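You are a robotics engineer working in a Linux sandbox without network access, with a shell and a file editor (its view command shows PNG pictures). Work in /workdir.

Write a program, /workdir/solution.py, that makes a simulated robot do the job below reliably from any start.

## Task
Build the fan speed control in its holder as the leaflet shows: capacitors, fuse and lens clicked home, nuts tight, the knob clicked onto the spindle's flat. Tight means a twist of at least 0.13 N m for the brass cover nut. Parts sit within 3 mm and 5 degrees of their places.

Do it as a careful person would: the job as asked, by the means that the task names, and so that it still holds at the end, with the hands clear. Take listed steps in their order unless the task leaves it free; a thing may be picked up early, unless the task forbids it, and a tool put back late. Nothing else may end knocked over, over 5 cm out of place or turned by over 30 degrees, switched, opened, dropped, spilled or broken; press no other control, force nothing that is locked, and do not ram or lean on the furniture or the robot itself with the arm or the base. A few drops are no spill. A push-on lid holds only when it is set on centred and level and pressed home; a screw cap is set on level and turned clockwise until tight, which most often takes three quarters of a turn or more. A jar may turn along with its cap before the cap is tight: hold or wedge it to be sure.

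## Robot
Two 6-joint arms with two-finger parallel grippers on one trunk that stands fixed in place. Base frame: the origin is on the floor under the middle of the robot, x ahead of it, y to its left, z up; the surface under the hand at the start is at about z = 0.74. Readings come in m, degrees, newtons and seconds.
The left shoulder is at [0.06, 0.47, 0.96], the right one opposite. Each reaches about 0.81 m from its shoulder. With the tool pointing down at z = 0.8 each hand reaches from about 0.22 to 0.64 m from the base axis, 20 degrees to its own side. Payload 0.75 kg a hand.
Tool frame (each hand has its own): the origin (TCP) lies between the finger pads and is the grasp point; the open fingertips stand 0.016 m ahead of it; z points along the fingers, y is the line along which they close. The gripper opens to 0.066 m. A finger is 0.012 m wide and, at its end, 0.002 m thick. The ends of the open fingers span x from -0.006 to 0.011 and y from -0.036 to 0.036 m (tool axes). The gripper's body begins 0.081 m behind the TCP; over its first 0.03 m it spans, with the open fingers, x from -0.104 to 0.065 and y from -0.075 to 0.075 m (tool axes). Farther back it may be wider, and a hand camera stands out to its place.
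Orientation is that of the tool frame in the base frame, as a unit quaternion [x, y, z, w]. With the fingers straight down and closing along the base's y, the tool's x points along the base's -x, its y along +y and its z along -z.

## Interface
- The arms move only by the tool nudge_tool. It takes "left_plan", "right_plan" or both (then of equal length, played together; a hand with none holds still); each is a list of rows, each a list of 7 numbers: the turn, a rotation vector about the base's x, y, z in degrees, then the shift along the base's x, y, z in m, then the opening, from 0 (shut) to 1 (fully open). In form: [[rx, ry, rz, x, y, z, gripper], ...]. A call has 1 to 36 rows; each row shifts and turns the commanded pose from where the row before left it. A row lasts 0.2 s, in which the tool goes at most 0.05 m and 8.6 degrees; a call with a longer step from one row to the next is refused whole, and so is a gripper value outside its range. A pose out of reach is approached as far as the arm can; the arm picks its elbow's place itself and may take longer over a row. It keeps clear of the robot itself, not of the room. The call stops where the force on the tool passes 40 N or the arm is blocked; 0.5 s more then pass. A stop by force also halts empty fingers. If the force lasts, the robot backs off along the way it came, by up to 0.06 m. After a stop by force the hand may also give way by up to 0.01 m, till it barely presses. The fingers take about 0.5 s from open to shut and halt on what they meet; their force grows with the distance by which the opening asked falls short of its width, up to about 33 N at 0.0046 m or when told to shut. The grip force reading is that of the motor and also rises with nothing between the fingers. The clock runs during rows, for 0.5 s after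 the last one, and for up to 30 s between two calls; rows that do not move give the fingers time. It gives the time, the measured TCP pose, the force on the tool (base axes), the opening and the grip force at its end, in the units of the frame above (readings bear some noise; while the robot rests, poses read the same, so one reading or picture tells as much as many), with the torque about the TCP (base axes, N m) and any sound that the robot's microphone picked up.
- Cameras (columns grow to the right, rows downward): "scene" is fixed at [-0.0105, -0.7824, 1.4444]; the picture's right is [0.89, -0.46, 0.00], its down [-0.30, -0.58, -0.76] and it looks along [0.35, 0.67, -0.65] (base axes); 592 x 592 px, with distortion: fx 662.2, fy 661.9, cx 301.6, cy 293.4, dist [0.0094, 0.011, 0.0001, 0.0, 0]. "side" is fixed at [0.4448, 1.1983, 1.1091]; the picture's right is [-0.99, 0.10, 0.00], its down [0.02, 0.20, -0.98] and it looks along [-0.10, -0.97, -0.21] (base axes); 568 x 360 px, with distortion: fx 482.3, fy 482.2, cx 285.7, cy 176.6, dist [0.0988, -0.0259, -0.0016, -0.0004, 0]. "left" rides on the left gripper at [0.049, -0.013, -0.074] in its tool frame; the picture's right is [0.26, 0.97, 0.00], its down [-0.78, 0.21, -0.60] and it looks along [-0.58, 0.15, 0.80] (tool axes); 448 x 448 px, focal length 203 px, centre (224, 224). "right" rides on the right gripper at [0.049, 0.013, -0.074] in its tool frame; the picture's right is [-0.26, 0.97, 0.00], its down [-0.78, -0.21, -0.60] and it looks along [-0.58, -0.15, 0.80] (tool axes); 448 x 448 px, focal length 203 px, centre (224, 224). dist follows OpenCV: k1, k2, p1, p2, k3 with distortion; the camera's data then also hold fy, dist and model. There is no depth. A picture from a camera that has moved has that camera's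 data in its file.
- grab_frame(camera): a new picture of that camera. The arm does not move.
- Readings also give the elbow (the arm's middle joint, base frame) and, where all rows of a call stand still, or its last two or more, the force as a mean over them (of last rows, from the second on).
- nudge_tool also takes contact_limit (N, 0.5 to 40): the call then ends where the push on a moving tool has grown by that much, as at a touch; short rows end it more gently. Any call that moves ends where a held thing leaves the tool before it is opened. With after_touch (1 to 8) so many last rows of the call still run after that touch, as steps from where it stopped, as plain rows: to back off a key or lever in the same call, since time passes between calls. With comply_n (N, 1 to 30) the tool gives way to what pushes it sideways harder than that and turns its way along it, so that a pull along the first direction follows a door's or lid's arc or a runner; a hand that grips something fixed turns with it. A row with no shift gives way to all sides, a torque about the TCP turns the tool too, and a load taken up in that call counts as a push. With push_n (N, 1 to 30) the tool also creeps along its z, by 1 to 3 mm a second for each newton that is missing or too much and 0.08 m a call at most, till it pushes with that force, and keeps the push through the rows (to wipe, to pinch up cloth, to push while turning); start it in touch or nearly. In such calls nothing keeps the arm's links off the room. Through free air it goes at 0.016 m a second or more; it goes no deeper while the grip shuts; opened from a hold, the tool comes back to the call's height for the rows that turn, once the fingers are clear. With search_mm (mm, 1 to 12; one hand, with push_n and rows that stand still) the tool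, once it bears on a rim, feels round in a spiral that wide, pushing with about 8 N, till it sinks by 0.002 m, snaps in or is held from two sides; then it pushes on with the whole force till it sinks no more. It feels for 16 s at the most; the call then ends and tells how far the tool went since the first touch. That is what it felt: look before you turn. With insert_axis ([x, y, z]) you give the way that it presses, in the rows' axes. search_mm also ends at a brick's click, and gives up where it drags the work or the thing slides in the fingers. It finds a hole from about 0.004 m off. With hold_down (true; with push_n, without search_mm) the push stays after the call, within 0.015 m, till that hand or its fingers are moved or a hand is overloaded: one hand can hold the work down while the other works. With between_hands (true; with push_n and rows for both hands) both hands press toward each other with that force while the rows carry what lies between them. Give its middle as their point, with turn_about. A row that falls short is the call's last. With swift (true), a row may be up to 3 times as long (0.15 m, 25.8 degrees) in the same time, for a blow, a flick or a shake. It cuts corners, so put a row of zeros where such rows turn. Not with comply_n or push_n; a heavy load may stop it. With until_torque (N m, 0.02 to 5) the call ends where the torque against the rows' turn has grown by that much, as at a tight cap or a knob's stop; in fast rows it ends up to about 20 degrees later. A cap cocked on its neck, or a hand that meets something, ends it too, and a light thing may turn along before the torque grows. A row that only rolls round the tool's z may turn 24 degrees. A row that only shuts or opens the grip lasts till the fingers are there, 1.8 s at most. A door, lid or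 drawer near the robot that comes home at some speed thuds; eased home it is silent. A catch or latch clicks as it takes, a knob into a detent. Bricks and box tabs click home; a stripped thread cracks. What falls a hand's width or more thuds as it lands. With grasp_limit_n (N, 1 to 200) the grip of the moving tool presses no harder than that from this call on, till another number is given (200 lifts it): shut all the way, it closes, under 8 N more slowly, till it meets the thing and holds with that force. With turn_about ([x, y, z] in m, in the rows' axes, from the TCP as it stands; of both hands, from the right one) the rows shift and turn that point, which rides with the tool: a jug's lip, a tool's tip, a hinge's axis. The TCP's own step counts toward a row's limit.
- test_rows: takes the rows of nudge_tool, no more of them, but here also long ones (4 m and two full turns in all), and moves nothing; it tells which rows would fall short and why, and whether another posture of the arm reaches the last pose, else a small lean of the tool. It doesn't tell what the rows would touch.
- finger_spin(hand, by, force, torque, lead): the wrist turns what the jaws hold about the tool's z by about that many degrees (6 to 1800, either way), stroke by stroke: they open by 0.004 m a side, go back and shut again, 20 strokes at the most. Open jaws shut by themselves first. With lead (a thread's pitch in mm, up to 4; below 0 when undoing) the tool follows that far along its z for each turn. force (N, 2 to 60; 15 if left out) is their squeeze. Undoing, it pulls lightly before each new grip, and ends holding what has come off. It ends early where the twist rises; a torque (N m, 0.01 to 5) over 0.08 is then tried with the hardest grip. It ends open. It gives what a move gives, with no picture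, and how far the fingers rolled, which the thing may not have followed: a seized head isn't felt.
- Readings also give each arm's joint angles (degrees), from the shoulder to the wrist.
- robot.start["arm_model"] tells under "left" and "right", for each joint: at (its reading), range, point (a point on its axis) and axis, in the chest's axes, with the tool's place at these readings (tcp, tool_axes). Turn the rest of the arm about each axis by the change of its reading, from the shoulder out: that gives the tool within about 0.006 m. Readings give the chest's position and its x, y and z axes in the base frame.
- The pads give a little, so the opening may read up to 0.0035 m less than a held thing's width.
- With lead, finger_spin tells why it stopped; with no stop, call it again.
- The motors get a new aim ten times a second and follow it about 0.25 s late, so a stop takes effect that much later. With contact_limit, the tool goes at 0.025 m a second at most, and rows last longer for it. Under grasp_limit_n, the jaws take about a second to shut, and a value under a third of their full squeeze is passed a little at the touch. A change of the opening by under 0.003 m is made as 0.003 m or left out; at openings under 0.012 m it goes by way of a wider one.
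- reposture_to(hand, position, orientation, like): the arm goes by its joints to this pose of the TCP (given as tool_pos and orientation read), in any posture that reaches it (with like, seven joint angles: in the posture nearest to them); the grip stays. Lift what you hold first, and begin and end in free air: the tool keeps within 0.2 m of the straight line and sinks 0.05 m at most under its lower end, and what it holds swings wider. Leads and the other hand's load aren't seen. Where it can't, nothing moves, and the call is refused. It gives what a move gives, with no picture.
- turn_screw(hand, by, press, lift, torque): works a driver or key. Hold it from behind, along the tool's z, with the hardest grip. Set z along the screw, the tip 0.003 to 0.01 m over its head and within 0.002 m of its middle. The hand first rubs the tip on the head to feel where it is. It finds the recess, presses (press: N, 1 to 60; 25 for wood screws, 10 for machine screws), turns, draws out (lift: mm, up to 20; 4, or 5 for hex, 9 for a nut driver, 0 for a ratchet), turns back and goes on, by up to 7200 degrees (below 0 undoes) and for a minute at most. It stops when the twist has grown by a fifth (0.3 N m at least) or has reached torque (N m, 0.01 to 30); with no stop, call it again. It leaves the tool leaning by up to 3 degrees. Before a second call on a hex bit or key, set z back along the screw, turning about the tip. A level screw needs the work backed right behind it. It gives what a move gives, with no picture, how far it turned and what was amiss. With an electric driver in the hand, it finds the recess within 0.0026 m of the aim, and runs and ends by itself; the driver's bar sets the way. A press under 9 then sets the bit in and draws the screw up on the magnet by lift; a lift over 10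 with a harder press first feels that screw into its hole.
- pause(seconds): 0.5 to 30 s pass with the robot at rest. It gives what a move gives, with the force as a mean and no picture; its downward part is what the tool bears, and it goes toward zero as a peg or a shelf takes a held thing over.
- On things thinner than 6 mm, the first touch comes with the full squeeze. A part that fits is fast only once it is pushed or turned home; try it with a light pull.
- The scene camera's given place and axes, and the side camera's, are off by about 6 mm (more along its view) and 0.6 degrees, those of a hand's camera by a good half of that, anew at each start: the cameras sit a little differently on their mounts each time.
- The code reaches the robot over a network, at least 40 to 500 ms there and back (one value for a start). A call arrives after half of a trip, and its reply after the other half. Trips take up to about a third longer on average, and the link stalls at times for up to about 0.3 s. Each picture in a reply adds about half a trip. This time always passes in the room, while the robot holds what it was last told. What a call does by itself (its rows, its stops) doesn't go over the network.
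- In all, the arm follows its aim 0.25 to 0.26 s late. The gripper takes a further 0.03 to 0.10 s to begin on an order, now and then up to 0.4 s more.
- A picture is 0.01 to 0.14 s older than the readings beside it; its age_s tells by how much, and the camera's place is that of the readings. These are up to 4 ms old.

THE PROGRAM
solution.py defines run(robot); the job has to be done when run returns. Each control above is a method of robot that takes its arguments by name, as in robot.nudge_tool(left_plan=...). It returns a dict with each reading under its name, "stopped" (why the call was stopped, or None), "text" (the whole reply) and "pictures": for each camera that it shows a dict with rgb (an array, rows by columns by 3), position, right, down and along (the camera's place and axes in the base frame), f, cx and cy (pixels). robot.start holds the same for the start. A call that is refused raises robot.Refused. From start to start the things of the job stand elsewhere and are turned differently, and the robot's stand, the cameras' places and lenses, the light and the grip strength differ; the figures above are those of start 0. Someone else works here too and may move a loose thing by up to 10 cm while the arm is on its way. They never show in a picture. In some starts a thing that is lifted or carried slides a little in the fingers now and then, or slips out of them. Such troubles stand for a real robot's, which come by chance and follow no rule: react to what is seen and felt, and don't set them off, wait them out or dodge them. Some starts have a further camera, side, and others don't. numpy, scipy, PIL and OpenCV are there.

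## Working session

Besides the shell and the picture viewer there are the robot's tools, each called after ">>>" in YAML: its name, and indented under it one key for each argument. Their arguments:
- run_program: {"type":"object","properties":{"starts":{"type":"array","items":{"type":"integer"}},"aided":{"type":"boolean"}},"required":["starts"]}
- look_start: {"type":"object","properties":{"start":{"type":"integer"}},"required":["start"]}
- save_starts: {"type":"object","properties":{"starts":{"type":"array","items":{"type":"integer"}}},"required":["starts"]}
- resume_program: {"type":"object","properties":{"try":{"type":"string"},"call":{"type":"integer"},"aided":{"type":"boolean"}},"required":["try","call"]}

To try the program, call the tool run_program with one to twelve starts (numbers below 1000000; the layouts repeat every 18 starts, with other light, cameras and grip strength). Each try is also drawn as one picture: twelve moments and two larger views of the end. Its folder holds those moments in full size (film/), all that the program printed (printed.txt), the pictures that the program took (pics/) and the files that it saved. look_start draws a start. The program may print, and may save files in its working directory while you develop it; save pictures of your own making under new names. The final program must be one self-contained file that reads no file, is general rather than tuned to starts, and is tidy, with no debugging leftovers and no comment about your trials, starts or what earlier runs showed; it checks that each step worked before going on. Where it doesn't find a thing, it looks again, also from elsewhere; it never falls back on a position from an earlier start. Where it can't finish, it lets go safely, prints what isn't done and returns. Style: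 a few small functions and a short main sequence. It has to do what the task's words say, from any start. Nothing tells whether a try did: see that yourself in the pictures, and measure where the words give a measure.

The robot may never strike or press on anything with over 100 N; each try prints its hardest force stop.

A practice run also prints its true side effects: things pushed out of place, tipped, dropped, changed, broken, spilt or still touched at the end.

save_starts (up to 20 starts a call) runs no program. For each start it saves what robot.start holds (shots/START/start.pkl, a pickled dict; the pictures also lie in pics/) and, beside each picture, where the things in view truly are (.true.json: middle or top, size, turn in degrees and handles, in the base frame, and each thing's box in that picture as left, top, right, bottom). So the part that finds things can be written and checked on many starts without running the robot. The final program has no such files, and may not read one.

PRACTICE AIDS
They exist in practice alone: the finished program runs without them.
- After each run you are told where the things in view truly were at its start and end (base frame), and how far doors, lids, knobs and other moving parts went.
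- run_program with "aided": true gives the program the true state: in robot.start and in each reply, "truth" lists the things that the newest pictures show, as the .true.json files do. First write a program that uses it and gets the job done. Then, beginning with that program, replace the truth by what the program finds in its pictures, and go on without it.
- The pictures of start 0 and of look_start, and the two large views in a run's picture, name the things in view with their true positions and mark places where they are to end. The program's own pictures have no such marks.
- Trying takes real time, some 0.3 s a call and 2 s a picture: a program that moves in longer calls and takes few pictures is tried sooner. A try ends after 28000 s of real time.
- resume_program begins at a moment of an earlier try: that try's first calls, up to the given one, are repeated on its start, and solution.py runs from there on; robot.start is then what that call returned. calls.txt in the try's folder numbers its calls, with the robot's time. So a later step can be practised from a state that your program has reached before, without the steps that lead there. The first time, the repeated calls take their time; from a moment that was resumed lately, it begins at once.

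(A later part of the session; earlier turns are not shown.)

```bash
cd /workdir && cat src/plan.py src/work.py dev.py tmp/e9.py mk py
```

```text
# ---------------------------------------------------------------- choosing grasps, and stops on the table between them

HAND_HULL = np.r_[FINGERS[0].corners, FINGERS[1].corners, HAND_BODY.corners]
BACK_OFF, LIFT, COST_PER_CARRY = 45 * MM, 35 * MM, 1.5
Carry = namedtuple('Carry', 'arm grasp width opening pick target last')


def stops_for(room, part):
    """Poses on the table with room round them: near the part, and near the base on both sides."""
    spots = np.dstack([CHART, np.full(CHART.shape[:2], TABLE_Z)])
    gaps = np.min([shape.distance(apply(inverse(T), spots + 6 * MM * Z)).clip(None, .03)
                   for name, (shape, T) in room.things.items() if name not in (part.name, 'table')], 0).astype(np.float32)
    wishes = [apply(room.pose_of(part.name), part.shape.middle)]
    wishes += [apply(room.pose_of('base'), np.array([-.115, y, 0])) for y in (0, -.05, .05, -.12, .12, -.22, .22)]
    distances = np.linalg.norm(CHART - np.array(wishes)[:, None, None, :2], axis=-1) + 9 * (room.inland < 35 * MM)
    stops, half = [], int(np.linalg.norm(part.shape.high - part.shape.middle) / CHART_STEP) + 1
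    for rest in part.stops:
        for yaw in range(0, 1 if len(part.twins) > 2 and abs(rest[2, 2]) > .9 else 360, 15):
            T, footprint = part.resting(turn(Z, yaw) @ rest, 0 * Z), np.zeros((2 * half + 1,) * 2, np.uint8)
            corners = np.int32(apply(T, part.shape.corners)[:, 1::-1] / CHART_STEP + half + .5)
            free = cv2.erode(gaps, cv2.fillConvexPoly(footprint, cv2.convexHull(corners), 1))
            costs = (distances - free + 9 * (free < 7 * MM)).reshape(len(wishes), -1)
            stops += [shift(spots.reshape(-1, 3)[k]) @ T for k in set(costs.argmin(1)[costs.min(1) < 1])]
    return stops


def reach_costs(arm, part, stands):
    """Rough cost of each twin and grasp for the part at each of the poses, seeing only the table and the joints."""
    grasps, widths = part.grasps[:2]
    twins = stands[:, None] @ part.twins
    ups = np.einsum('sti,gij->stgj', twins[..., 2, :], grasps).astype(np.float32)
    costs = np.full(ups.shape[:-1], np.inf, np.float32)
    index = np.nonzero((ups[..., 2] < -.45) & (np.abs(ups[..., 1]) < .6))
    up = ups[index]
    lowest = (up[:, :3] @ np.float32(HAND_HULL.T)).min(1) + up[:, 3] - np.abs(up[:, 1]) * widths[index[2]] / 2
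    index = tuple(k[lowest > TABLE_Z + .5 * MM] for k in index)
    tools = twins[index[:2]] @ grasps[index[2]]
    slant = 1 + tools[:, 2, :3] @ arm.mount[:3, 2]
    costs[index] = strain(arm.joints(tools)) + slant * np.where(index[0] == len(stands) - 1, 1, .3) + 2 * np.abs(tools[:, 2, 1])
    return costs


def room_cost(room, arm, part, tool, width, rise, spares):
    """Cost of the lack of room for coming to this tool pose and rising from it, and the opening to come with."""
    q = arm.joints(np.array([tool @ shift(-share * BACK_OFF * Z) for share in (0, .2, .5, 1)]
                            + [shift(share * rise * Z) @ tool for share in (.3, .6, 1)]))
    if not np.isfinite(strain(q)).all() or np.abs(q - q[0]).max() > 45:
        return np.inf, width
    options = [(np.inf, width)]
    for spare, cost in spares:
        opening = min(width + spare * MM, FULL_WIDTH)
        for count in (1, len(q)):
            gap = room.clearance(arm, q[:count], opening, ignore=[part.name], far=8 * MM).min()
            if gap < .3 * MM:
                return min(options)
        options.append((cost + 1.5 * np.exp(-gap / (1.5 * MM)), opening))
    return min(options)


def cheapest_chain(costs, grasp_costs):
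    """The cheapest carries, as (arm, grasp, from, to), that lead from the first pose to the last; and their cost."""
    value, choices = np.r_[np.full(costs.shape[1] - 1, np.inf), 0].astype(np.float32), []
    for _ in range(4):
        onward = costs + value[:, None]
        total = costs + (onward.min(1) + grasp_costs + COST_PER_CARRY)[:, None]
        choices.append((onward, total))
        value = np.minimum(value, total.min((0, 2)))
        if np.isfinite(value[0]) and len(choices) > 1:
            break
    chain, here = [], 0
    while np.isfinite(value[0]) and here != len(value) - 1:
        onward, total = choices.pop()
        arm, grasp = np.unravel_index(total[:, here].argmin(), total[:, here].shape)
        chain.append((arm, grasp, here, onward[arm, :, grasp].argmin()))
        here = chain[-1][3]
    return chain, value[0]


def plan_carries(room, part, stands, shunned):
    """The first carry of the cheapest chain over these poses that has room everywhere, and the chain's cost."""
    grasps, widths, grasp_costs, fitting = part.grasps
    costs = np.array([reach_costs(arm, part, stands) for arm in room.arms])
    costs[:, -1, :, ~fitting] = np.inf
    costs[:, -1] += np.float32(shunned(part, grasps))
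    useful = np.flatnonzero((np.isfinite(costs).any(2).sum(1) > 1).any(0))
    costs, checked = costs[..., useful], {}
    least = costs.min(2)
    while len(useful):
        chain, total = cheapest_chain(least, np.float32(grasp_costs[useful]))
        if not chain:
            break
        ends = [(a, s, costs[a, s, :, g].argmin(), g) for a, g, *pair in chain for s in pair]
        if all(end in checked for end in ends):
            (a, g, _, target), (tool, opening) = chain[0], checked[ends[0]]
            return Carry(room.arms[a], grasps[useful[g]], widths[useful[g]], opening, tool,
                         stands[target] @ part.twins[ends[1][2]], target == len(stands) - 1), total
        for a, s, t, g in [end for end in (ends[0], *ends[::-1]) if end not in checked][:1]:
            tool, last = stands[s] @ part.twins[t] @ grasps[useful[g]], s == len(stands) - 1
            cost, opening = room_cost(room, room.arms[a], part, tool, widths[useful[g]], part.entry + 12 * MM if last else LIFT,
                                      [(5, 0)] if last else [(7, .3), (13, 0)])
            checked[a, s, t, g] = tool, opening
            costs[a, s, t, g] += cost
            least[a, s, g] = costs[a, s, :, g].min()
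    return None, np.inf


def next_carry(room, part, goal, shunned=lambda part, grasps: 0):
    """Take the part straight to its goal if that is easy, else by way of the table."""
    now = room.pose_of(part.name)
    direct = plan_carries(room, part, np.array([now, goal]), shunned)
    if direct[1] < 2 * COST_PER_CARRY + 1.5:
        return direct[0]
    carry, _ = plan_carries(room, part, np.array([now, *stops_for(room, part), goal]), shunned)
    if carry is None:
        raise Setback(f'no grasp takes the {part.name} to its place')
    return carry


# ---------------------------------------------------------------- picking up and putting down

def see_load(room, arm, part, view=None):
    """Measure how the part sits in the fingers."""
    view, = room.prepare([view or arm.look()], part.name)
    tool = arm.tool
    fit = refine([view], part.shape, tool @ arm.load[1], spread((2, .3, 2), (1.5, 5, 1.5), tool), (9, 6, 4, 3, 2, 1.5))
    report('load', part.name, fit.share, step_between(arm.load[1], inverse(tool) @ fit.pose) * np.repeat([1e3, 57.3], 3), views=[view], part=part, T=fit.pose)
    if fit.share < .25:
        raise Setback(f'the {part.name} does not show in the fingers')
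    arm.load = (part.shape, inverse(tool) @ fit.pose)
    return view


def pick(room, part, carry):
    arm, before = carry.arm, room.pose_of(part.name)
    room.take_turn(arm)
    arm.opening = max(carry.opening, .045)
    room.travel(arm, arm.joints(carry.pick @ shift(-BACK_OFF * Z)))
    views = room.prepare([arm.look()], part.name)
    fit = refine(views, part.shape, before, spread((1.5, 1.5, .6), (.7, .7, 2)), (7, 5, 3, 2, 1.5))
    report('approach', part.name, fit.share, step_between(before, fit.pose) * np.repeat([1e3, 57.3], 3), views=views, part=part, T=fit.pose)
    if fit.share < .3:
        raise Setback(f'the {part.name} has moved')
    tool, arm.opening = fit.pose @ inverse(before) @ carry.pick, carry.opening
    arm.glide(tool @ shift(-15 * MM * Z))
    arm.glide(tool @ shift(-4 * MM * Z), .1)
    arm.settle(tool, FINGERTIP, tries=4)
    report('at grasp', step_between(tool, arm.tool) * np.repeat([1e3, 57.3], 3))
    arm.grip(0)
    report('gripped', arm.width * 1e3, carry.width * 1e3)
    if abs(arm.width - carry.width + MM) > 3.5 * MM:
        arm.grip(carry.opening)
        back_off(arm)
        raise Setback(f'the fingers missed the {part.name}')
    arm.load = (part.shape, inverse(tool) @ fit.pose)
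    del room.things[part.name]
    arm.glide(shift(LIFT * Z) @ arm.tool, .2)
    see_load(room, arm, part)


def back_off(arm):
    arm.glide(arm.tool @ shift(-BACK_OFF * Z), .25)


def let_go(room, arm, part):
    room.things[part.name] = (part.shape, arm.tool @ arm.load[1])
    arm.load = None
    arm.grip(arm.width + 6.5 * MM)
    back_off(arm)


def put(room, arm, part, target):
    """Set the part down on the table."""
    room.travel(arm, arm.joints(shift(25 * MM * Z) @ target @ inverse(arm.load[1])))
    see_load(room, arm, part)
    tool = target @ inverse(arm.load[1])
    arm.glide(shift(4 * MM * Z) @ tool, .2)
    arm.glide(shift(-.7 * MM * Z) @ tool, .06)
    report('put', step_between(tool, arm.tool) * np.repeat([1e3, 57.3], 3))
    let_go(room, arm, part)


# ---------------------------------------------------------------- fitting

def see_assembly(room, view):
    """The base's pose as this picture has it, judged by the cover once that is on."""
    name, shape = ('cover', room.things['cover'][0]) if 'cover' in room.fitted else ('base', BASE)
    others = [thing for key, thing in room.things.items() if key != name]
    view.expect(others + [(shape, tool @ T) for tool, (shape, T) in [(arm.tool, arm.load) for arm in room.arms if arm.load]]
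                + [(HOLDER, room.pose_of('base'))])
    fit = refine([view], shape, room.pose_of(name), spread((1.2, 1.2, .6), (.15, .15, .4)), (6, 4, 3, 2, 1.5))
    report('assembly', fit.share, step_between(room.pose_of(name), fit.pose) * np.repeat([1e3, 57.3], 3), views=[view], shape=name, T=fit.pose)
    return fit.pose if fit.share > .3 else room.pose_of(name)


def line_up(room, arm, part, place):
    """Hold the part just above where it enters; gives its pose at home as seen from there."""
    home = room.pose_of('base') @ place
    room.travel(arm, arm.joints(shift((part.entry + 12 * MM) * Z) @ home @ inverse(arm.load[1])))
    for height in (5 * MM, 2 * MM):
        home = see_assembly(room, see_load(room, arm, part)) @ place
        tool = shift((part.entry + height) * Z) @ home @ inverse(arm.load[1])
        arm.glide(tool, .1)
        arm.settle(tool, arm.load[1][:3, 3], (.45, .45, 1.2))
    return home


import pickle, time, traceback, re
np.set_printoptions(suppress=True, linewidth=200, precision=2)
LOG = []
QUIET = {'sight', 'survey', 'close', 'mount'}
def _vd(view): return dict(pic=view.picture, camera=view.camera, colour=view.table_colour, hand=view.hand, truth=view.truth)
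def report(*words, view=None, views=None, part=None, **data):
    if words[0] not in QUIET: print('%5.0f' % CLOCK[0], *[round(float(w), 2) if isinstance(w, (float, np.floating)) else w for w in words], flush=True)
    if view is not None or data or views:
        entry = dict(kind='report', new=1, tag=words[0], words=words, t=CLOCK[0], **data)
        if view is not None: entry.update(_vd(view))
        if views: entry.update(views=[_vd(v) for v in views])
        if ROOM: entry.update(things={n: T for n, (s, T) in ROOM[0].things.items()})
        if part: entry.update(part=part.name)
        LOG.append(entry)
CLOCK, TRUTH, ROOM, REPLY = [0.], [None], [], [None]
MOUNT0 = {}
_View_init, _look, _read, _Arm_init, _Room_init = View.__init__, Arm.look, Arm.read, Arm.__init__, Room.__init__
def _vi(self, picture, *a):
    _View_init(self, picture, *a); self.picture = picture
View.__init__ = _vi
def _ri(self, robot):
    _Room_init(self, robot); ROOM[:] = [self]
Room.__init__ = _ri
_KEYS = set()
class _Spy:
    def __init__(s, robot): s._r = robot
    def __getattr__(s, n):
        f = getattr(s._r, n)
        if not callable(f) or isinstance(f, type): return f
        def g(**k):
            r = f(**k); CLOCK[0] = r.get('clock', CLOCK[0]) or CLOCK[0]; TRUTH[0] = r.get('truth') or TRUTH[0]; REPLY[0] = r
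            for key in set(r) - _KEYS:
                if len(_KEYS) > 15: print('   new key', key, str(r[key])[:200] if key not in ('truth', 'pictures') else '')
            _KEYS.update(r)
            heard = [l for l in r['text'].split('\n') if re.search('sound|heard|click|thud|crack', l.lower())]
            if heard: print('%5.0f' % CLOCK[0], 'SOUND', heard)
            if r.get('stopped'): print('%5.0f' % CLOCK[0], 'STOPPED', r['stopped'])
            return r
        return g
def _ai(self, robot, side):
    _Arm_init(self, _Spy(robot), side); MOUNT0[side] = self.mount; TRUTH[0] = robot.start.get('truth')
Arm.__init__ = _ai
def _lk(self):
    v = _look(self); v.hand = dict(side=self.side, tool=self.tool, width=self.width, q=self.q); v.truth = TRUTH[0]; return v
Arm.look = _lk
def _rd(self, reply):
    _read(self, reply)
    if hasattr(self, 'mount'): LOG.append(dict(kind='move', h=self.side, q=self.q, aim=self.aim, T=self.tool, F=self.force, M=self.torque, w=self.width, t=CLOCK[0]))
Arm.read = _rd
_command = Arm.command
def _cm(self, aims, **o):
    _command(self, aims, **o); LOG[-1].update(aim=self.aim, sent=True, load=self.load is not None)
Arm.command = _cm
def dump(): pickle.dump(LOG, open('log.pkl', 'wb'))
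def truth(name, tr=None):
    tr = tr or TRUTH[0] or []; tr = tr['things'] if isinstance(tr, dict) else tr
    return [t for t in tr if name in t['name']]
def describe(T):
    z = T[:3, 2]; return 'h%.0f t%.0f %s' % (np.degrees(np.arctan2(z[1], z[0])), np.degrees(np.arccos(-z[2])), 'top' if T[2, 0] > 0 else 'low')
def mmdeg(step): return step * np.repeat([1e3, 57.3], 3)
def seat0(room, arm, part, place):
    home = line_up(room, arm, part, place)
    held = arm.load[1]; tool = home @ inverse(held); tip = held[:3, 3]
    off = lambda: mmdeg(step_between(home, arm.tool @ held))
    report('hover', off())
    for h in np.linspace(part.entry - 1.5 * MM, -1.5 * MM, 3):
        arm.follow(arm.line_to(shift(h * Z) @ tool), .05); report('down', h * 1e3, off(), arm.force)
    for F in (4, 10, 16, 22, 28):
        arm.follow([arm.joints(tool)], .05, arm.pushing(tip, -F * Z)); arm.command([arm.aim] * 3)
        report('press', F, off(), arm.force, arm.torque, arm.width * 1e3, arm.aim[1])
    report('pressed', view=arm.look())
    arm.follow([arm.q], .05); report('eased', off())
    see_load(room, arm, part)
    let_go(room, arm, part)
    report('after', [(t['centre'], t['yaw'], t['tilt']) for t in truth(part.name.split()[0] + ' ') + truth('control base')], view=arm.look())
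def run(robot):
    t0 = time.time()
    try: print(len(open('/workdir/order').read()))
    except Exception as e: print('no file access', e)
    room = Room(robot)
    try:
        get_to_know(room); print('real', time.time() - t0)
        for part in PARTS[:4]:
            try:
                for n in range(4):
                    locate(room, part)
                    c = next_carry(room, part, room.pose_of('base') @ part.place)
                    report('carry', part.name, c.arm.side, c.width * 1e3, describe(c.pick), describe(c.target @ c.grasp), c.last)
                    pick(room, part, c)
                    if c.last:
                        seat0(room, c.arm, part, inverse(room.pose_of('base')) @ c.target); break
                    put(room, c.arm, part, c.target)
            except Setback as e:
                report('SETBACK', str(e))
                if any(a.load for a in room.arms): break
    except Exception: traceback.print_exc(file=__import__('sys').stdout)
    finally:
        dump(); print('real', time.time() - t0)
#!/bin/bash
# mk extra... : src files in order + extras -> solution.py
cd /workdir; cat $(for f in $(cat order); do echo src/$f.py; done) "$@" > solution.py; python -m py_compile solution.py && wc -l solution.py
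#!/bin/bash
cd /workdir
OMP_NUM_THREADS=1 OPENBLAS_NUM_THREADS=1 PYTHONPATH=/workdir:$PYTHONPATH python "$@"
```

```bash
cd /workdir && cat runs/011_start4/printed.txt | cut -c1-220; cat runs/011_start0/printed.txt | cut -c1-260; ls runs/011_start4
```

```text
64
   new key left joints allow a turn about the tool's z of [170.0, -170.0]
   new key right joints allow a turn about the tool's z of [100.0, -240.0]
   new key right_mean force [-2.31, -6.79, -1.41]
   new key left_mean force [3.22, -2.01, 1.97]
   new key taken 
   63 calibration right 9 [ 0.01 -0.03 -0.06 -0.35 -0.53 -1.44 -0.01 -0.01 -1.09 -0.29  0.09  0.47  0.13 -0.01 -0.03]
  148 calibration left 9 [-0.39  0.    0.05  0.94 -1.41 -1.15 -0.51 -2.53 -2.02 -0.24 -0.27  0.27 -0.25 -0.01  0.03]
  167 find cover [(0.8, 0.62)]
  167 find contact disc [(0.84, 1.07)]
  167 find knob [(0.7, 0.42)]
  167 find blue capacitor [(0.69, 0.85)]
  167 find yellow capacitor [(0.59, 0.97)]
  167 find red capacitor [(0.78, 0.97)]
  167 find fuse [(0.65, 0.78)]
  167 find near nut [(0.65, 0.58), (0.55, 0.55)]
  167 find far nut [(0.55, 0.55)]
  167 find spindle [(0.7, 0.34)]
  167 find lens [(0.72, 0.72)]
  167 find spring [(0.53, 0.5)]
real 228.4800500869751
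  212 inspect blue capacitor 3 0.74 0.86
  212 carry blue capacitor right 33.6 h103 t0 low h165 t0 top False
  225 approach blue capacitor 0.78 [-0.39 -0.21 -0.17 -0.14 -0.1  -0.12]
  233 at grasp [-0.78  0.08 -0.9  -0.22  0.18  0.06]
  235 gripped 32.6 33.6
  237 load blue capacitor 0.8 [-1.21 -0.09  0.5  -0.24 -0.99 -0.55]
  241 load blue capacitor 0.78 [ 0.48  0.07 -0.2   0.72  4.87  0.24]
  245 put [0.36 0.5  0.67 0.21 0.12 0.11]
  261 inspect blue capacitor 3 0.71 0.8
  261 carry blue capacitor left 33.6 h-15 t52 low h0 t38 top True
  275 approach blue capacitor 0.8 [-0.19 -0.29 -0.1  -0.06 -0.7   0.04]
   new key left hand out of reach, approached as far as the arm can row 5 (row 5: the arm would meet the robot's body; short by 0.003 m and 0.0 degrees)
   new key the left wrist leant on something, up to 18 N 
   new key the left wrist leant on something, up to 24 N 
   new key the left wrist leant on something, up to 26 N 
   new key the left wrist leant on something, up to 23 N 
   new key the left wrist leant on something, up to 21 N 
  291 at grasp [-15.33 -14.75  20.46  -2.27   1.16  -2.72]
  292 gripped 0.0 33.6
   new key the left wrist leant on something, up to 22 N 
   new key the left wrist leant on something, up to 20 N 
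  296 SETBACK the fingers missed the blue capacitor
  314 inspect yellow capacitor 3 0.07 -0.28
  327 find yellow capacitor [(0.78, 1.08)]
  342 inspect yellow capacitor 3 0.79 1.04
  342 carry yellow capacitor right 20.9 h6 t30 top h90 t60 low False
  357 approach yellow capacitor 0.82 [-0.41  0.11  0.12  0.29 -0.44 -0.41]
  365 at grasp [ 0.9   0.02 -0.08  0.81 -0.67  0.49]
  367 gripped 19.8 20.9
  370 load yellow capacitor 0.79 [-0.68 -0.05 -0.02 -0.48  1.81  0.08]
  379 load yellow capacitor 0.76 [ 0.48 -0.43  2.52  1.73 -0.12 -0.06]
  383 put [ 1.11  0.65  0.47  0.41 -0.1  -0.14]
  407 inspect yellow capacitor 3 0.7 0.75
  407 carry yellow capacitor left 11.4 h-0 t38 low h-90 t52 top True
  416 approach yellow capacitor 0.8 [ 1.05  0.14  0.24  0.11 -0.39 -1.32]
  425 at grasp [9.84 3.62 1.87 1.56 1.33 2.24]
  427 gripped 10.9 11.4
  429 load yellow capacitor 0.57 [ 2.54  0.12 -2.07 -0.08  6.   -0.43]
  438 load yellow capacitor 0.59 [ 5.62 -0.15 -0.41  0.49 10.88 -1.23]
  438 assembly 0.68 [ 0.57 -0.03 -0.57  0.1  -0.12  0.02]
  454 load yellow capacitor 0.74 [ 3.23 -0.22 -4.44 -1.76 -4.78 -0.47]
  454 assembly 0.62 [ 0.7  -0.04 -0.05 -0.24  0.04  0.33]
  469 hover [ 3.6  -3.29 10.93  1.3   1.2  -1.24]
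  473 down 4.5 [ 6.71 -3.66  9.42 -0.62 -0.31  0.57] [ 6.2 -4.7 -4.6]
  475 down 1.5 [ 7.56 -3.73  5.81 -0.8  -0.33  1.09] [3.6 0.1 4.7]
  478 down -1.5 [ 7.92 -4.83  5.35 -0.82 -0.71  0.81] [ 3.1 -0.9  5.5]
  481 press 4 [ 5.3  -3.53  5.24  0.19 -1.54 -0.63] [ 6.5 -4.9 -0.1] [ 0.   -0.01  0.11] 10.9 43.15
  485 press 10 [ 5.34 -3.66  5.49  1.   -2.37 -1.61] [ 2.  -4.4 14.9] [-0.29 -0.09 -0.02] 10.9 45.62
  489 press 16 [ 5.56 -3.57  5.53  2.04 -3.63 -2.86] [ 6.5 -8.4 20.6] [ 0.    0.07 -0.03] 10.9 46.36
  495 press 22 [ 5.09 -3.87  5.6   3.1  -5.2  -4.67] [  7.2 -10.5  26.3] [ 0.   -0.12 -0.11] 10.9 47.11
  502 press 28 [ 4.85 -3.9   5.82  3.93 -6.22 -5.7 ] [ 12.3 -14.6  31.4] [-0.02  0.03 -0.17] 10.9 47.86
  502 pressed
  504 eased [ 6.29 -4.82  5.55  3.64 -5.96 -5.32]
  504 load yellow capacitor 0.72 [-1.73  0.03  1.45 -0.67 -7.68  0.58]
  509 after [([0.476, 0.067, 0.768], -89.0, 69), ([0.465, 0.03, 0.779], -90.0, 0)]
  519 inspect red capacitor 3 0.71 0.93
  519 carry red capacitor left 25.7 h41 t38 low h0 t52 top True
  528 approach red capacitor 0.85 [ 0.49  0.08 -0.    0.48 -0.16  0.12]
  537 at grasp [ 1.45 -1.55  0.4   0.61  0.92  0.45]
  538 gripped 25.0 25.7
  540 load red capacitor 0.86 [ 0.19  0.02  0.73  0.19  0.14 -0.16]
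  556 load red capacitor 0.8 [ 0.6  -0.03 -1.31  0.24  0.41 -0.85]
  556 assembly 0.77 [-0.23 -0.12 -0.61  0.03  0.19 -0.07]
  566 load red capacitor 0.73 [-0.79  0.08  0.95  0.15 -3.2   0.25]
  566 assembly 0.76 [-0.25 -0.45 -0.68  0.04  0.23 -0.18]
  576 hover [ 0.49 -0.23  8.32  0.33  0.61  0.38]
  579 down 4.5 [ 0.18 -2.99  6.98  0.21  0.17 -0.33] [0.2 0.3 2.6]
  581 down 1.5 [ 1.83 -3.85  5.96 -0.07 -0.41 -0.57] [-1.3 -1.   4. ]
  583 down -1.5 [ 2.4  -4.02  5.92 -0.29 -0.73 -0.55] [-2.8  2.4  6.5]
  586 press 4 [ 2.34 -3.72  5.86 -0.95 -0.25  0.34] [ 1.3 -2.9 10.4] [ 0.02 -0.31 -0.06] 25.0 43.73
  589 press 10 [ 1.54 -2.52  6.06 -2.26  1.1   1.91] [ 3.6  0.7 17.7] [ 0.05 -0.33 -0.16] 25.0 44.43
  594 press 16 [-1.11 -0.92  4.25 -3.55  3.01  3.65] [ 3.3 -0.2 26.9] [-0.13 -0.32 -0.21] 25.0 45.13
  600 press 22 [-14.96  -0.31 -10.49  -3.84   5.77   4.62] [ 3.  -5.5 26. ] [ 0.18 -0.14  0.13] 25.0 45.82
  609 press 28 [-15.5   -0.48 -10.33  -5.25   6.81   5.63] [ 3.5 -5.8 31.5] [ 0.2  -0.2   0.01] 25.0 46.46
  609 pressed
  610 eased [-15.77  -0.97 -10.1   -4.86   6.75   5.47]
  610 load red capacitor 0.64 [ 2.6  -0.05 -2.48 -2.5   1.31  3.4 ]
  614 after [([0.424, 0.073, 0.767], 87.0, 98), ([0.375, -0.041, 0.747], -94.0, 0), ([0.464, 0.031, 0.779], -90.0, 0)]
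  639 inspect fuse 3 0.66 0.91
  639 carry fuse right 33.7 h34 t13 low h90 t23 low False
  647 approach fuse 0.75 [-0.81 -0.58 -0.77  0.1   0.21  0.13]
  652 at grasp [ 0.34 -0.25  0.34  0.17 -0.11  0.03]
  654 gripped 32.6 33.7
  656 load fuse 0.68 [-2.13 -0.09  1.25  0.09  1.04 -0.66]
  661 load fuse 0.69 [-0.31  0.08  0.71  0.78 -1.26  0.58]
  665 put [ 0.89  0.02 -0.66 -0.01 -0.31  0.03]
  686 inspect fuse 3 0.7 0.84
  686 carry fuse left 25.6 h-89 t45 low h-90 t45 top True
  693 approach fuse 0.79 [ 0.08  0.52 -0.39 -0.23 -0.16 -0.34]
  702 at grasp [-1.89  0.58 -1.13  1.78  0.97 -0.47]
  704 gripped 25.0 25.6
  706 load fuse 0.73 [-3.15 -0.   -2.02 -0.13 -6.12  0.02]
  718 load fuse 0.76 [-0.59  0.   -0.7   0.22 -3.24 -0.12]
  718 assembly 0.68 [-0.08  0.58 -0.92  0.22 -0.    0.11]
  728 load fuse 0.72 [-0.21  0.   -0.36 -0.14 -1.24  0.18]
  728 assembly 0.67 [-0.21  0.56 -0.46  0.18 -0.04  0.15]
  737 hover [-0.39  0.91  6.78 -0.28  0.1   0.15]
  738 down 4.5 [ 1.14 -0.08  6.88 -0.05 -0.2   0.05] [-6.9  5.7  5.6]
  740 down 1.5 [ 2.46 -0.57  6.23 -0.45 -0.16  0.08] [-7.3  6.3  9.2]
  742 down -1.5 [ 3.01 -0.65  5.85 -0.46 -0.27  0.2 ] [0.  3.8 7.7]
  745 press 4 [ 2.37 -0.78  5.18 -0.02 -0.82 -0.4 ] [ 2.1  1.6 12.9] [-0.09  0.13  0.03] 25.0 43.57
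   new key heard snap
  747 SOUND ['heard: snap']
  748 press 10 [ 0.77  1.66  0.94  2.12 -2.23 -1.73] [ 2.2 -1.9 16.7] [-0.22  0.07  0.33] 25.0 44.27
  753 press 16 [ 1.3   4.22  0.12  3.57 -3.53 -3.35] [ 5.9 -7.5 23. ] [-0.18  0.02  0.19] 25.0 44.96
   new key stopped in row 4 (left hand) the force on the tool passed its limit at 40 N (the readings are from after the stop); the commanded pose is now the measured one
   new key stops so far 1, the hardest at 40 N
  754 STOPPED stopped in row 4 (left hand): the force on the tool passed its limit at 40 N (the readings are from after the stop); the commanded pose is now the measured one
  754 SETBACK the left arm was stopped: stopped in row 4 (left hand): the force on the tool passed its limit at 40 N (the readings are from after the stop); the commanded pose is now the measured one
real 672.2685286998749
64
   new key left joints allow a turn about the tool's z of [170.0, -170.0]
   new key right joints allow a turn about the tool's z of [100.0, -240.0]
   new key left_mean force [3.42, -2.06, 1.71]
   new key right_mean force [-0.65, -2.86, -0.4]
   new key taken 
   67 calibration right 9 [ 0.02  0.34  0.06 -0.99 -1.99  1.98  0.01  0.01  1.89  0.92 -0.28  0.14 -0.01  0.05  0.07]
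  160 calibration left 9 [-0.28 -0.12 -0.14 -0.91 -1.34  0.64  6.89  2.22 -1.07  0.51  0.05 -0.12 -0.08 -0.12 -0.02]
  187 find cover [(0.58, 0.57)]
  187 find contact disc [(0.46, 0.97)]
  187 find knob [(0.56, 0.6)]
  187 find blue capacitor [(0.67, 0.84)]
  187 find yellow capacitor [(0.63, 0.85)]
  187 find red capacitor [(0.61, 0.57)]
  187 find fuse [(0.71, 0.8)]
  187 find near nut [(0.63, 0.72), (0.59, 0.7)]
  187 find far nut [(0.59, 0.7)]
  187 find spindle [(0.52, 0.31)]
  187 find lens [(0.45, 0.54)]
  187 find spring [(0.58, 0.39)]
real 225.5219509601593
  234 inspect blue capacitor 3 0.61 0.87
  234 carry blue capacitor right 33.6 h138 t0 top h150 t0 low False
  247 approach blue capacitor 0.81 [-0.62 -0.5   0.48  0.11  0.01 -0.55]
  256 at grasp [-1.24 -0.59 -0.96 -0.18  0.04  0.17]
  258 gripped 32.8 33.6
  260 load blue capacitor 0.69 [-0.78 -0.09 -1.53  0.21  0.21  0.8 ]
  268 load blue capacitor 0.68 [-0.29 -0.09  0.01  0.14  2.36 -0.46]
  272 put [-0.28  1.21 -0.26  0.26 -0.01  0.1 ]
   new key right hand out of reach, approached as far as the arm can row 5 (row 5: the arm would meet the robot's body; short by 0.004 m and 4.0 degrees)
  286 inspect blue capacitor 3 0.63 0.71
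  286 carry blue capacitor right 33.6 h-29 t53 low h0 t38 top True
  301 approach blue capacitor 0.85 [-0.28 -1.42 -0.82 -0.36 -0.2  -0.35]
   new key the right wrist leant on something, up to 15 N 
   new key the right wrist leant on something, up to 19 N 
   new key the right wrist leant on something, up to 16 N 
   new key the right wrist leant on something, up to 7 N 
   new key the right wrist leant on something, up to 14 N 
   new key the right wrist leant on something, up to 13 N 
Traceback (most recent call last):
  File "solution.py", line 1541, in run
    pick(room, part, c)
    ~~~~^^^^^^^^^^^^^^^
  File "solution.py", line 1392, in pick
    arm.settle(tool, FINGERTIP, tries=4)
    ~~~~~~~~~~^^^^^^^^^^^^^^^^^^^^^^^^^^
  File "solution.py", line 731, in settle
    self.follow([self.q + move], .1)
    ~~~~~~~~~~~^^^^^^^^^^^^^^^^^^^^^
  File "solution.py", line 698, in follow
    self.command(cut_into_rows(self.shoulder, self.aim, aims), **options)
    ~~~~~~~~~~~~^^^^^^^^^^^^^^^^^^^^^^^^^^^^^^^^^^^^^^^^^^^^^^^^^^^^^^^^^
  File "solution.py", line 1504, in _cm
    _command(self, aims, **o); LOG[-1].update(aim=self.aim, sent=True, load=self.load is not None)
    ~~~~~~~~^^^^^^^^^^^^^^^^^
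  File "solution.py", line 670, in command
    self.read(self.robot.nudge_tool(**{f'{self.side}_plan': rows.tolist()}, **options))
              ~~~~~~~~~~~~~~~~~~~~~^^^^^^^^^^^^^^^^^^^^^^^^^^^^^^^^^^^^^^^^^^^^^^^^^^^
  File "solution.py", line 1483, in g
    r = f(**k); CLOCK[0] = r.get('clock', CLOCK[0]) or CLOCK[0]; TRUTH[0] = r.get('truth') or TRUTH[0]; REPLY[0] = r
Refused: row 1 steps farther than a row can; nothing moved
real 341.88166999816895
calls.txt
film
film.png
log.pkl
pics
printed.txt
solution.py
```

View /workdir/runs/011_start4/film.png

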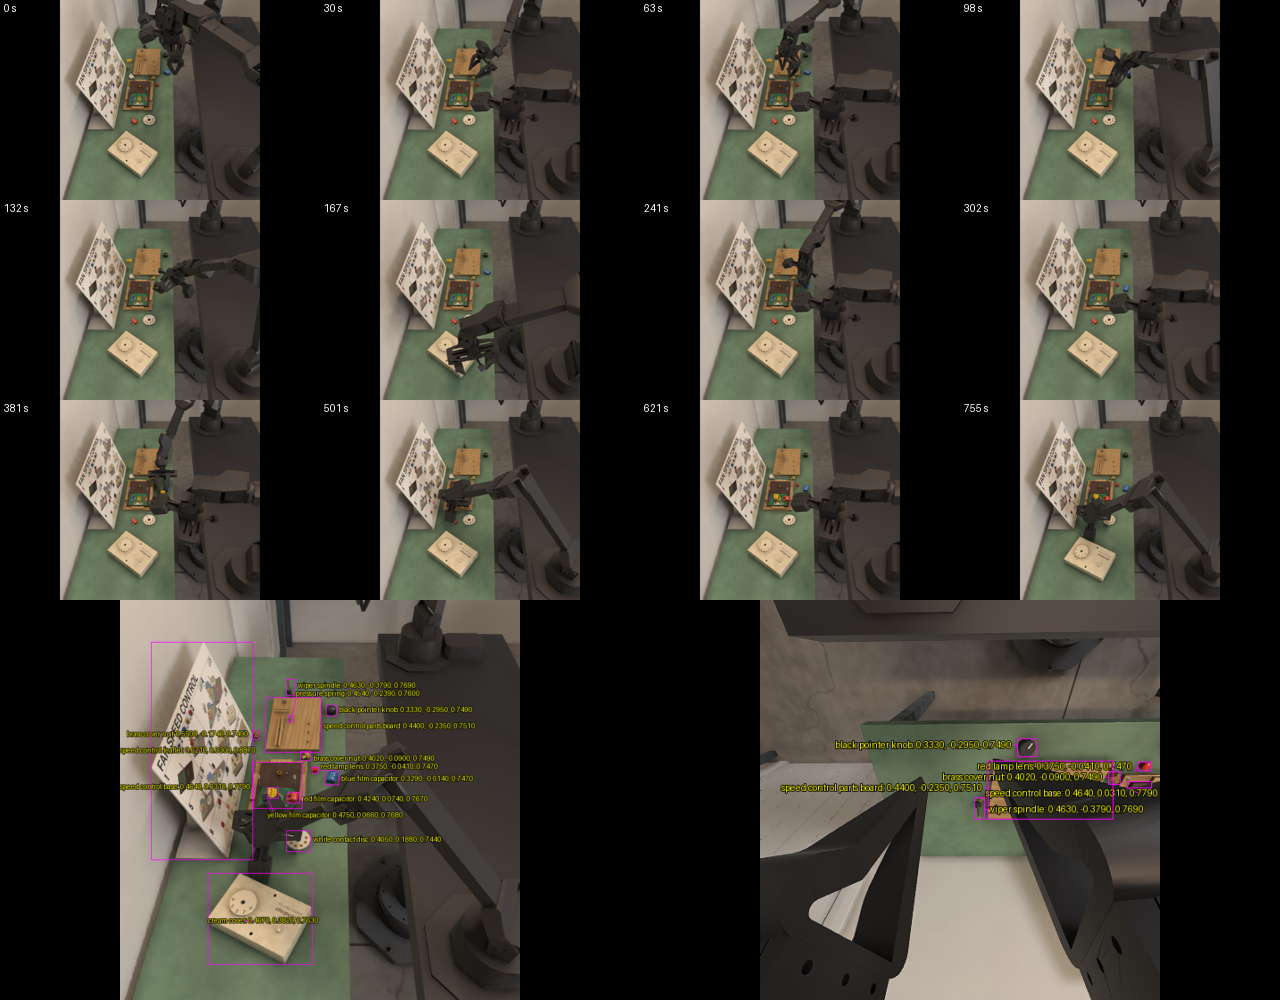

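```bash
cd /workdir && cat src/solid.py src/vision.py | head -290
```

```text
# ---------------------------------------------------------------- shapes made of convex solids (given in mm)

class Solid:
    """A convex solid with one paint, its face planes and points along its edges."""

    def __init__(self, corners, paint, spacing=1.5):
        corners = np.asarray(corners, float) * MM
        hull = ConvexHull(corners)
        self.paint, self.corners = paint, corners[hull.vertices]
        self.planes, face = np.unique(hull.equations.round(9), axis=0, return_inverse=True)
        self.middle = (corners.min(0) + corners.max(0)) / 2
        self.radius = np.linalg.norm(corners - self.middle, axis=1).max()
        rows = []
        for i, k in np.argwhere(face[hull.neighbors] > face[:, None]):
            a, b = corners[np.delete(hull.simplices[i], k)]
            length = np.linalg.norm(b - a)
            count = max(1, round(length / (spacing * MM)))
            normals = self.planes[[face[i], face[hull.neighbors[i, k]]], :3].ravel()
            rows += [np.r_[a + (b - a) * (n + .5) / count, (b - a) / count, normals]
                     for n in range(count) if length > .2 * MM]
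        self.edges = np.reshape(rows, (-1, 4, 3))


def block(x, y, z, paint, spacing=1.5):
    return Solid([(a, b, c) for a in x for b in y for c in z], paint, spacing)


def lathe(profile, paint, at=(0, 0), sides=24):
    """A solid of revolution about z from (radius, height) pairs."""
    angles = np.arange(sides) * 2 * np.pi / sides
    ring = np.c_[np.cos(angles), np.sin(angles)] * (1 + 3.3 / sides ** 2)
    return Solid([(*(point * r + at), z) for r, z in profile for point in ring], paint)


def rod(radius, z, paint, at=(0, 0), sides=24):
    return lathe([(radius, z[0]), (radius, z[1])], paint, at, sides)


class Shape:
    def __init__(self, solids):
        self.solids = solids
        self.edges = np.concatenate([s.edges for s in solids])
        self.owner = np.concatenate([np.full(len(s.edges), k) for k, s in enumerate(solids)])
        self.corners = np.concatenate([s.corners for s in solids])
        self.middles = np.array([s.middle for s in solids])
        self.radii = np.array([s.radius for s in solids])
        self.low, self.high = self.corners.min(0), self.corners.max(0)
        self.middle = (self.low + self.high) / 2

    def distance(self, points, far=.03):
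        """About how far the points lie outside the shape; infinite for those farther than far from its box."""
        distance = np.full(points.shape[:-1], np.inf)
        beyond = np.maximum(self.low - points, points - self.high)
        near = (beyond[..., 0] < far) & (beyond[..., 1] < far) & (beyond[..., 2] < far)
        if near.any():
            inner = np.float32(np.c_[points[near], np.ones(near.sum())].T)
            distance[near] = np.min([(np.float32(solid.planes) @ inner).max(0) for solid in self.solids], 0)
        return distance

    @cached_property
    def patches(self):
        """Small pieces that make up the outer surface: their middles, normals times areas, and paints."""
        random, rows = np.random.default_rng(0), []
        area = np.prod(np.sort(self.high - self.low)[1:]) / 110
        for solid in self.solids:
            triangles = solid.corners[ConvexHull(solid.corners).simplices]
            normals = np.cross(triangles[:, 1] - triangles[:, 0], triangles[:, 2] - triangles[:, 0]) / 2
            normals *= np.sign(((triangles[:, 0] - solid.corners.mean(0)) * normals).sum(1))[:, None]
            areas = np.cumsum(np.linalg.norm(normals, axis=1))
            count = max(12, int(areas[-1] / area))
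            picks = np.searchsorted(areas, (np.arange(count) + .5) / count * areas[-1])
            points = (random.dirichlet(np.ones(3), count)[:, None] @ triangles[picks])[:, 0]
            rows.append(np.c_[points, unit(normals[picks]) * areas[-1] / count, np.full(count, solid.paint)])
        rows = np.concatenate(rows)
        rows = rows[self.distance(rows[:, :3] + unit(rows[:, 3:6]) * .2 * MM) > .1 * MM]
        return rows[:, :3], rows[:, 3:6], rows[:, 6].astype(int)

    def skin(self, spacing):
        """Points about so many mm apart all over the shape's surface."""
        points = [self.corners]
        for solid in self.solids:
            for triangle in solid.corners[ConvexHull(solid.corners).simplices]:
                n = int(np.ptp(triangle, axis=0).max() / (spacing * MM) * 2) + 1
                points.append(np.array([(i, j, n - i - j) for i in range(n + 1) for j in range(n + 1 - i)]) @ triangle / n)
        points = np.concatenate(points)
        return points[np.unique(np.round(points / (spacing * MM)), axis=0, return_index=True)[1]]

    @cached_property
    def skin_points(self):
        return self.skin(max(3, (self.high - self.low).max() / MM / 16))

    def outline(self, eye):
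        """Mask of the edge points that show as an edge from the point eye."""
        point, _, one, two = self.edges.transpose(1, 0, 2)
        faces_one, faces_two = ((eye - point) * one).sum(1) > 0, ((eye - point) * two).sum(1) > 0
        return (faces_one != faces_two) | (faces_one & ((one * two).sum(1) < .8))


def cast(scene, eye, rays):
    """Distance to, and paint of, the first thing that each ray meets in a list of (shape, pose)."""
    depth, paint = np.full(len(rays), np.inf), np.full(len(rays), -1)
    for shape, T in scene:
        origin, ways = (eye - T[:3, 3]) @ T[:3, :3], rays @ T[:3, :3]
        offset = shape.middles - origin
        near = (offset ** 2).sum(1) - np.maximum(ways @ offset.T, 0) ** 2 < shape.radii ** 2
        for k in np.flatnonzero(near.any(0)):
            solid, index = shape.solids[k], np.flatnonzero(near[:, k])
            slope = ways[index] @ solid.planes[:, :3].T + 1e-15
            t = -(solid.planes[:, :3] @ origin + solid.planes[:, 3]) / slope
            enter, leave = np.where(slope < 0, t, 0).max(1), np.where(slope > 0, t, np.inf).min(1)
            hit = (enter < leave) & (enter < depth[index])
            depth[index[hit]], paint[index[hit]] = enter[hit], solid.paint
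    return depth, paint


# ---------------------------------------------------------------- pictures

BARE, TABLE, WOOD, BROWN, BOARD, RED, YELLOW, BLUE, WHITE, BRASS, STEEL, BLACK, CREAM, FINGER, BACKDROP = range(-1, 14)
FAMILIES = (WHITE, STEEL, CREAM, BLACK, BARE), (YELLOW, BRASS), (RED,), (BLUE,), (WOOD,), (BLACK, BROWN)
# paint: colour (log red/green, log green/blue), its least and greatest share, its spread, and the
# darkest and lightest log brightness beside the table's
PAINTS = {TABLE: ((-.21, .09), .85, 1.25, .04, -1.1, .5), WOOD: ((.16, .25), .8, 1.2, .04, -.7, .6),
          BROWN: ((.17, .02), .65, 1.35, .045, -1., -.1), BOARD: ((-.55, .24), .7, 1.15, .07, -.9, .3),
          RED: ((.8, .03), .5, 1.7, .12, -.9, .7), YELLOW: ((.16, .83), .62, 1.6, .1, -.6, .8),
          BLUE: ((-.38, -.47), .45, 1.5, .11, -1., .6), WHITE: ((-.04, -.05), 0, 2.5, .045, -.05, 1.),
          BRASS: ((.2, .58), .76, 1.7, .08, -.9, .7), STEEL: ((.03, .05), -1, 2, .06, -.8, .5),
          BLACK: ((-.04, -.08), 0, 1.5, .06, -3., -.42), CREAM: ((.01, .09), .7, 1.5, .05, -.25, .8),
          FINGER: ((-.03, -.05), 0, 2, .06, -3., -.3), BACKDROP: ((0, -.03), -2, 2.5, .045, -.3, 1.)}
PAIRS = np.array([[1., -1, 0], [0, 1, -1]]).T
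Fit = namedtuple('Fit', 'pose information share length')


class View:
    """A hand camera's picture, with the camera's pose and the things that may hide others in it."""

    def __init__(self, picture, camera, fingers, table_colour):
        self.rgb = picture['rgb'].astype(np.float32)
        self.focal, self.centre = picture['f'], np.array([picture['cx'], picture['cy']]) - .5
        self.camera, self.fingers, self.maps = camera, fingers, {}
        self.expect([])
        logs = np.log(cv2.GaussianBlur(self.rgb, (0, 0), .7) + 12)
        colour = np.dstack([logs @ PAIRS, logs.max(2)]).astype(np.float32)
        self.table_colour = table_colour
        if table_colour is None:
            green = (colour[..., 0] < -.05) & (colour[..., 1] > .05) & (colour[..., 1] - colour[..., 0] > .22)
            self.table_colour = np.median(colour[green], 0) if green.any() else np.r_[PAINTS[TABLE][0], 5]
        for tolerance in (.09, .05):
            table = np.linalg.norm(colour[..., :2] - self.table_colour[:2], axis=2) < tolerance
            if table.mean() > .03:
                self.table_colour = np.r_[np.median(colour[table, :2], 0), np.percentile(colour[table, 2], 65)]
        self.colour = colour - (self.table_colour - [*PAINTS[TABLE][0], 0]).astype(np.float32)

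    def project(self, points):
        local = (points - self.camera[:3, 3]) @ self.camera[:3, :3]
        return local[..., :2] / np.maximum(local[..., 2:], 1e-3) * self.focal + self.centre

    def rays(self, pixels):
        return unit(np.c_[(pixels - self.centre) / self.focal, np.ones(len(pixels))]) @ self.camera[:3, :3].T

    def inside(self, pixels, border=3):
        return (np.abs(pixels - self.centre) < self.centre - border).all(-1)

    def expect(self, things, beyond=TABLE):
        """Note which known things the picture should show, besides the fingers, and what lies beyond them."""
        self.hiders = self.fingers + list(things)
        size = self.rgb.shape[0]
        grid = np.stack(np.meshgrid(*[np.arange(1.5, size, 4)] * 2), -1)
        depth, paint = cast(self.hiders, self.camera[:3, 3], self.rays(grid.reshape(-1, 2)))
        self.expected = np.where(np.isfinite(depth), paint, beyond).reshape(grid.shape[:2])

    def unexplained(self, paint):
        """0 where a finger, the backdrop or a known thing of about this paint should be, else 1."""
        alike = [FINGER, BACKDROP] + [other for family in FAMILIES if paint in family for other in family]
        known = cv2.dilate(np.float32(np.isin(self.expected, alike)), np.ones((3, 3)))
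        return 1 - cv2.resize(known, self.rgb.shape[:2], interpolation=cv2.INTER_NEAREST)

    def strangeness(self):
        """How unlike each pixel is to what should be there, from 0 to 1."""
        spread_out = lambda mask: cv2.resize(cv2.dilate(np.float32(mask), np.ones((3, 3))), self.rgb.shape[:2])
        return 1 - np.max([spread_out(self.expected == paint) * (np.sqrt(self.likeness(paint)) if paint in PAINTS else 1)
                           for paint in np.unique(self.expected)], 0)

    def likeness(self, paint):
        """How much each pixel looks like the paint, from 0 to 1."""
        if paint not in self.maps:
            hue, least, most, spread, darkest, lightest = PAINTS[paint]
            hue, light = np.float32(hue), self.colour[..., 2]
            share = np.clip(self.colour[..., :2] @ hue / (hue @ hue), least, most)
            off = ((self.colour[..., :2] - share[..., None] * hue) ** 2).sum(2) / spread ** 2
            self.maps[paint] = np.exp(-.5 * (off + ((light - light.clip(darkest, lightest)) / .15) ** 2))
        return self.maps[paint]


def sample(image, pixels):
    pixels = pixels.astype(np.float32)
    return cv2.remap(image, pixels[..., 0], pixels[..., 1], cv2.INTER_LINEAR, borderMode=cv2.BORDER_REPLICATE)


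def seen_edges(view, shape, T):
    """The shape's edge points in sight: place, pixel, tangent in pixels and the paints on both sides."""
    eye = view.camera[:3, 3]
    edges = shape.edges[shape.outline(apply(inverse(T), eye))]
    points = apply(T, edges[:, 0])
    pixels = view.project(points)
    keep = view.inside(pixels)
    points, pixels = points[keep], pixels[keep]
    tangents = view.project(points + edges[keep, 1] @ T[:3, :3].T) - pixels
    across = 1.2 * unit(tangents) @ [[0, 1], [-1, 0]]
    rays = view.rays(np.concatenate([pixels, pixels - across, pixels + across]))
    own_depth, own_paint = (a.reshape(3, -1) for a in cast([(shape, T)], eye, rays))
    depth, paint = (a.reshape(3, -1) for a in cast(view.hiders, eye, rays))
    distance = np.linalg.norm(points - eye, axis=1)
    keep = (own_depth[0] > distance - .3 * MM) & (depth.min(0) > distance - .5 * MM) & (paint != FINGER).all(0)
    paints = np.where(own_depth < depth, own_paint, paint)[1:]
    return points[keep], pixels[keep], tangents[keep], paints[:, keep]


def edge_candidates(view, pixels, tangents, paints, reach):
    """For each edge point the three likeliest offsets of the edge in the picture, with their scores."""
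    along = unit(tangents)[:, None]
    steps = np.arange(-np.ceil(reach) - 2, np.ceil(reach) + 2.1, .5)
    lines = pixels[:, None] + steps[:, None] * (along @ [[0, 1], [-1, 0]])
    profile = sum(sample(view.rgb, lines + k * along) for k in (-.8, 0, .8)) / 3
    change = np.linalg.norm(profile[:, 5:-1] - profile[:, 1:-5] + profile[:, 4:-2] - profile[:, 2:-4], axis=2)
    change /= np.sqrt(profile[:, 3:-3].mean(2) + 20)
    looks = np.zeros(paints.shape + steps.shape)
    for paint in np.unique(paints[paints >= 0]):
        rows = (paints == paint).any(0)
        like = sample(view.likeness(paint), lines[rows])
        for side in (0, 1):
            mine, theirs = paints[side, rows, None], paints[1 - side, rows, None]
            backing = (mine <= WOOD) & (theirs == paint) & (mine != paint)
            looks[side, rows] = np.maximum(looks[side, rows], (mine == paint) * like + backing * (1 - .8 * like) * np.where(mine < 0, 1, .7))
    before, peak, after = change[:, :-2], change[:, 1:-1], change[:, 2:]
    score = ((peak >= before) & (peak > after)) * peak ** 2 / (peak ** 2 + 9)
    score = score * (.25 + .75 * looks[0, :, :-8]) * (.25 + .75 * looks[1, :, 8:])
    offset = steps[4:-4] + .25 * (before - after) / np.minimum(before - 2 * peak + after, -1e-6)
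    best = np.argsort(-score, axis=1)[:, :3]
    return np.take_along_axis(offset, best, 1), np.take_along_axis(score, best, 1)


def edge_terms(view, shape, T, reach):
    """How each edge point moves across itself with the pose, where it may lie, and its weight."""
    points, pixels, tangents, paints = seen_edges(view, shape, T)
    if len(points) == 0:
        return np.zeros((0, 6)), np.zeros((0, 3)), np.zeros((0, 3)), np.zeros(0)
    across = unit(tangents) @ [[0, 1], [-1, 0]]
    slope = np.stack([((view.project(points + 1e-6 * e) - pixels) * across).sum(1) for e in np.eye(3)], 1) * 1e6
    slope = np.c_[slope, np.cross(points - T[:3, 3], slope)]
    weight = np.minimum(np.linalg.norm(tangents, axis=1) / 3, 1)
    return (slope, *edge_candidates(view, pixels, tangents, paints, reach), weight)


def spread(shifts, turns, frame=np.eye(4)):
    """Information matrix of a pose that is known to so many mm and degrees along the frame's axes."""
    sigma = np.r_[np.ones(3) * shifts * MM, np.radians(np.ones(3) * turns)]
    axes = np.kron(np.eye(2), frame[:3, :3])
    return axes @ np.diag(sigma ** -2.) @ axes.T


def refine(views, shape, T, prior, reaches=(5, 3, 2, 1.5), centre=None):
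    """Fit the pose to the edges in the views. Gives the pose, its information, the share of edges found and their length."""
    centre = T if centre is None else centre
    shapes = shape if isinstance(shape, list) else [shape] * len(views)
    for reach in reaches:
        terms = [edge_terms(view, seen, T, reach) for view, seen in zip(views, shapes)]
        slope, offset, score, weight = (np.concatenate(part) for part in zip(*terms))
        step, pull = np.zeros(6), prior @ step_between(T, centre)
        for sigma in np.geomspace(reach / 1.5, max(reach / 4, .45), 5):
            belief = score * np.exp(-.5 * ((offset - (slope @ step)[:, None]) / sigma) ** 2)
            belief /= belief.sum(1, keepdims=True) + .08
            found = weight * belief.sum(1)
            information = slope.T @ (slope * found[:, None])
            step = np.linalg.solve(information + prior, slope.T @ (weight * (belief * offset).sum(1)) + pull)
        T = nudged(T, step)
    return Fit(T, information, found.sum() / (weight.sum() + 2), weight.sum())
```

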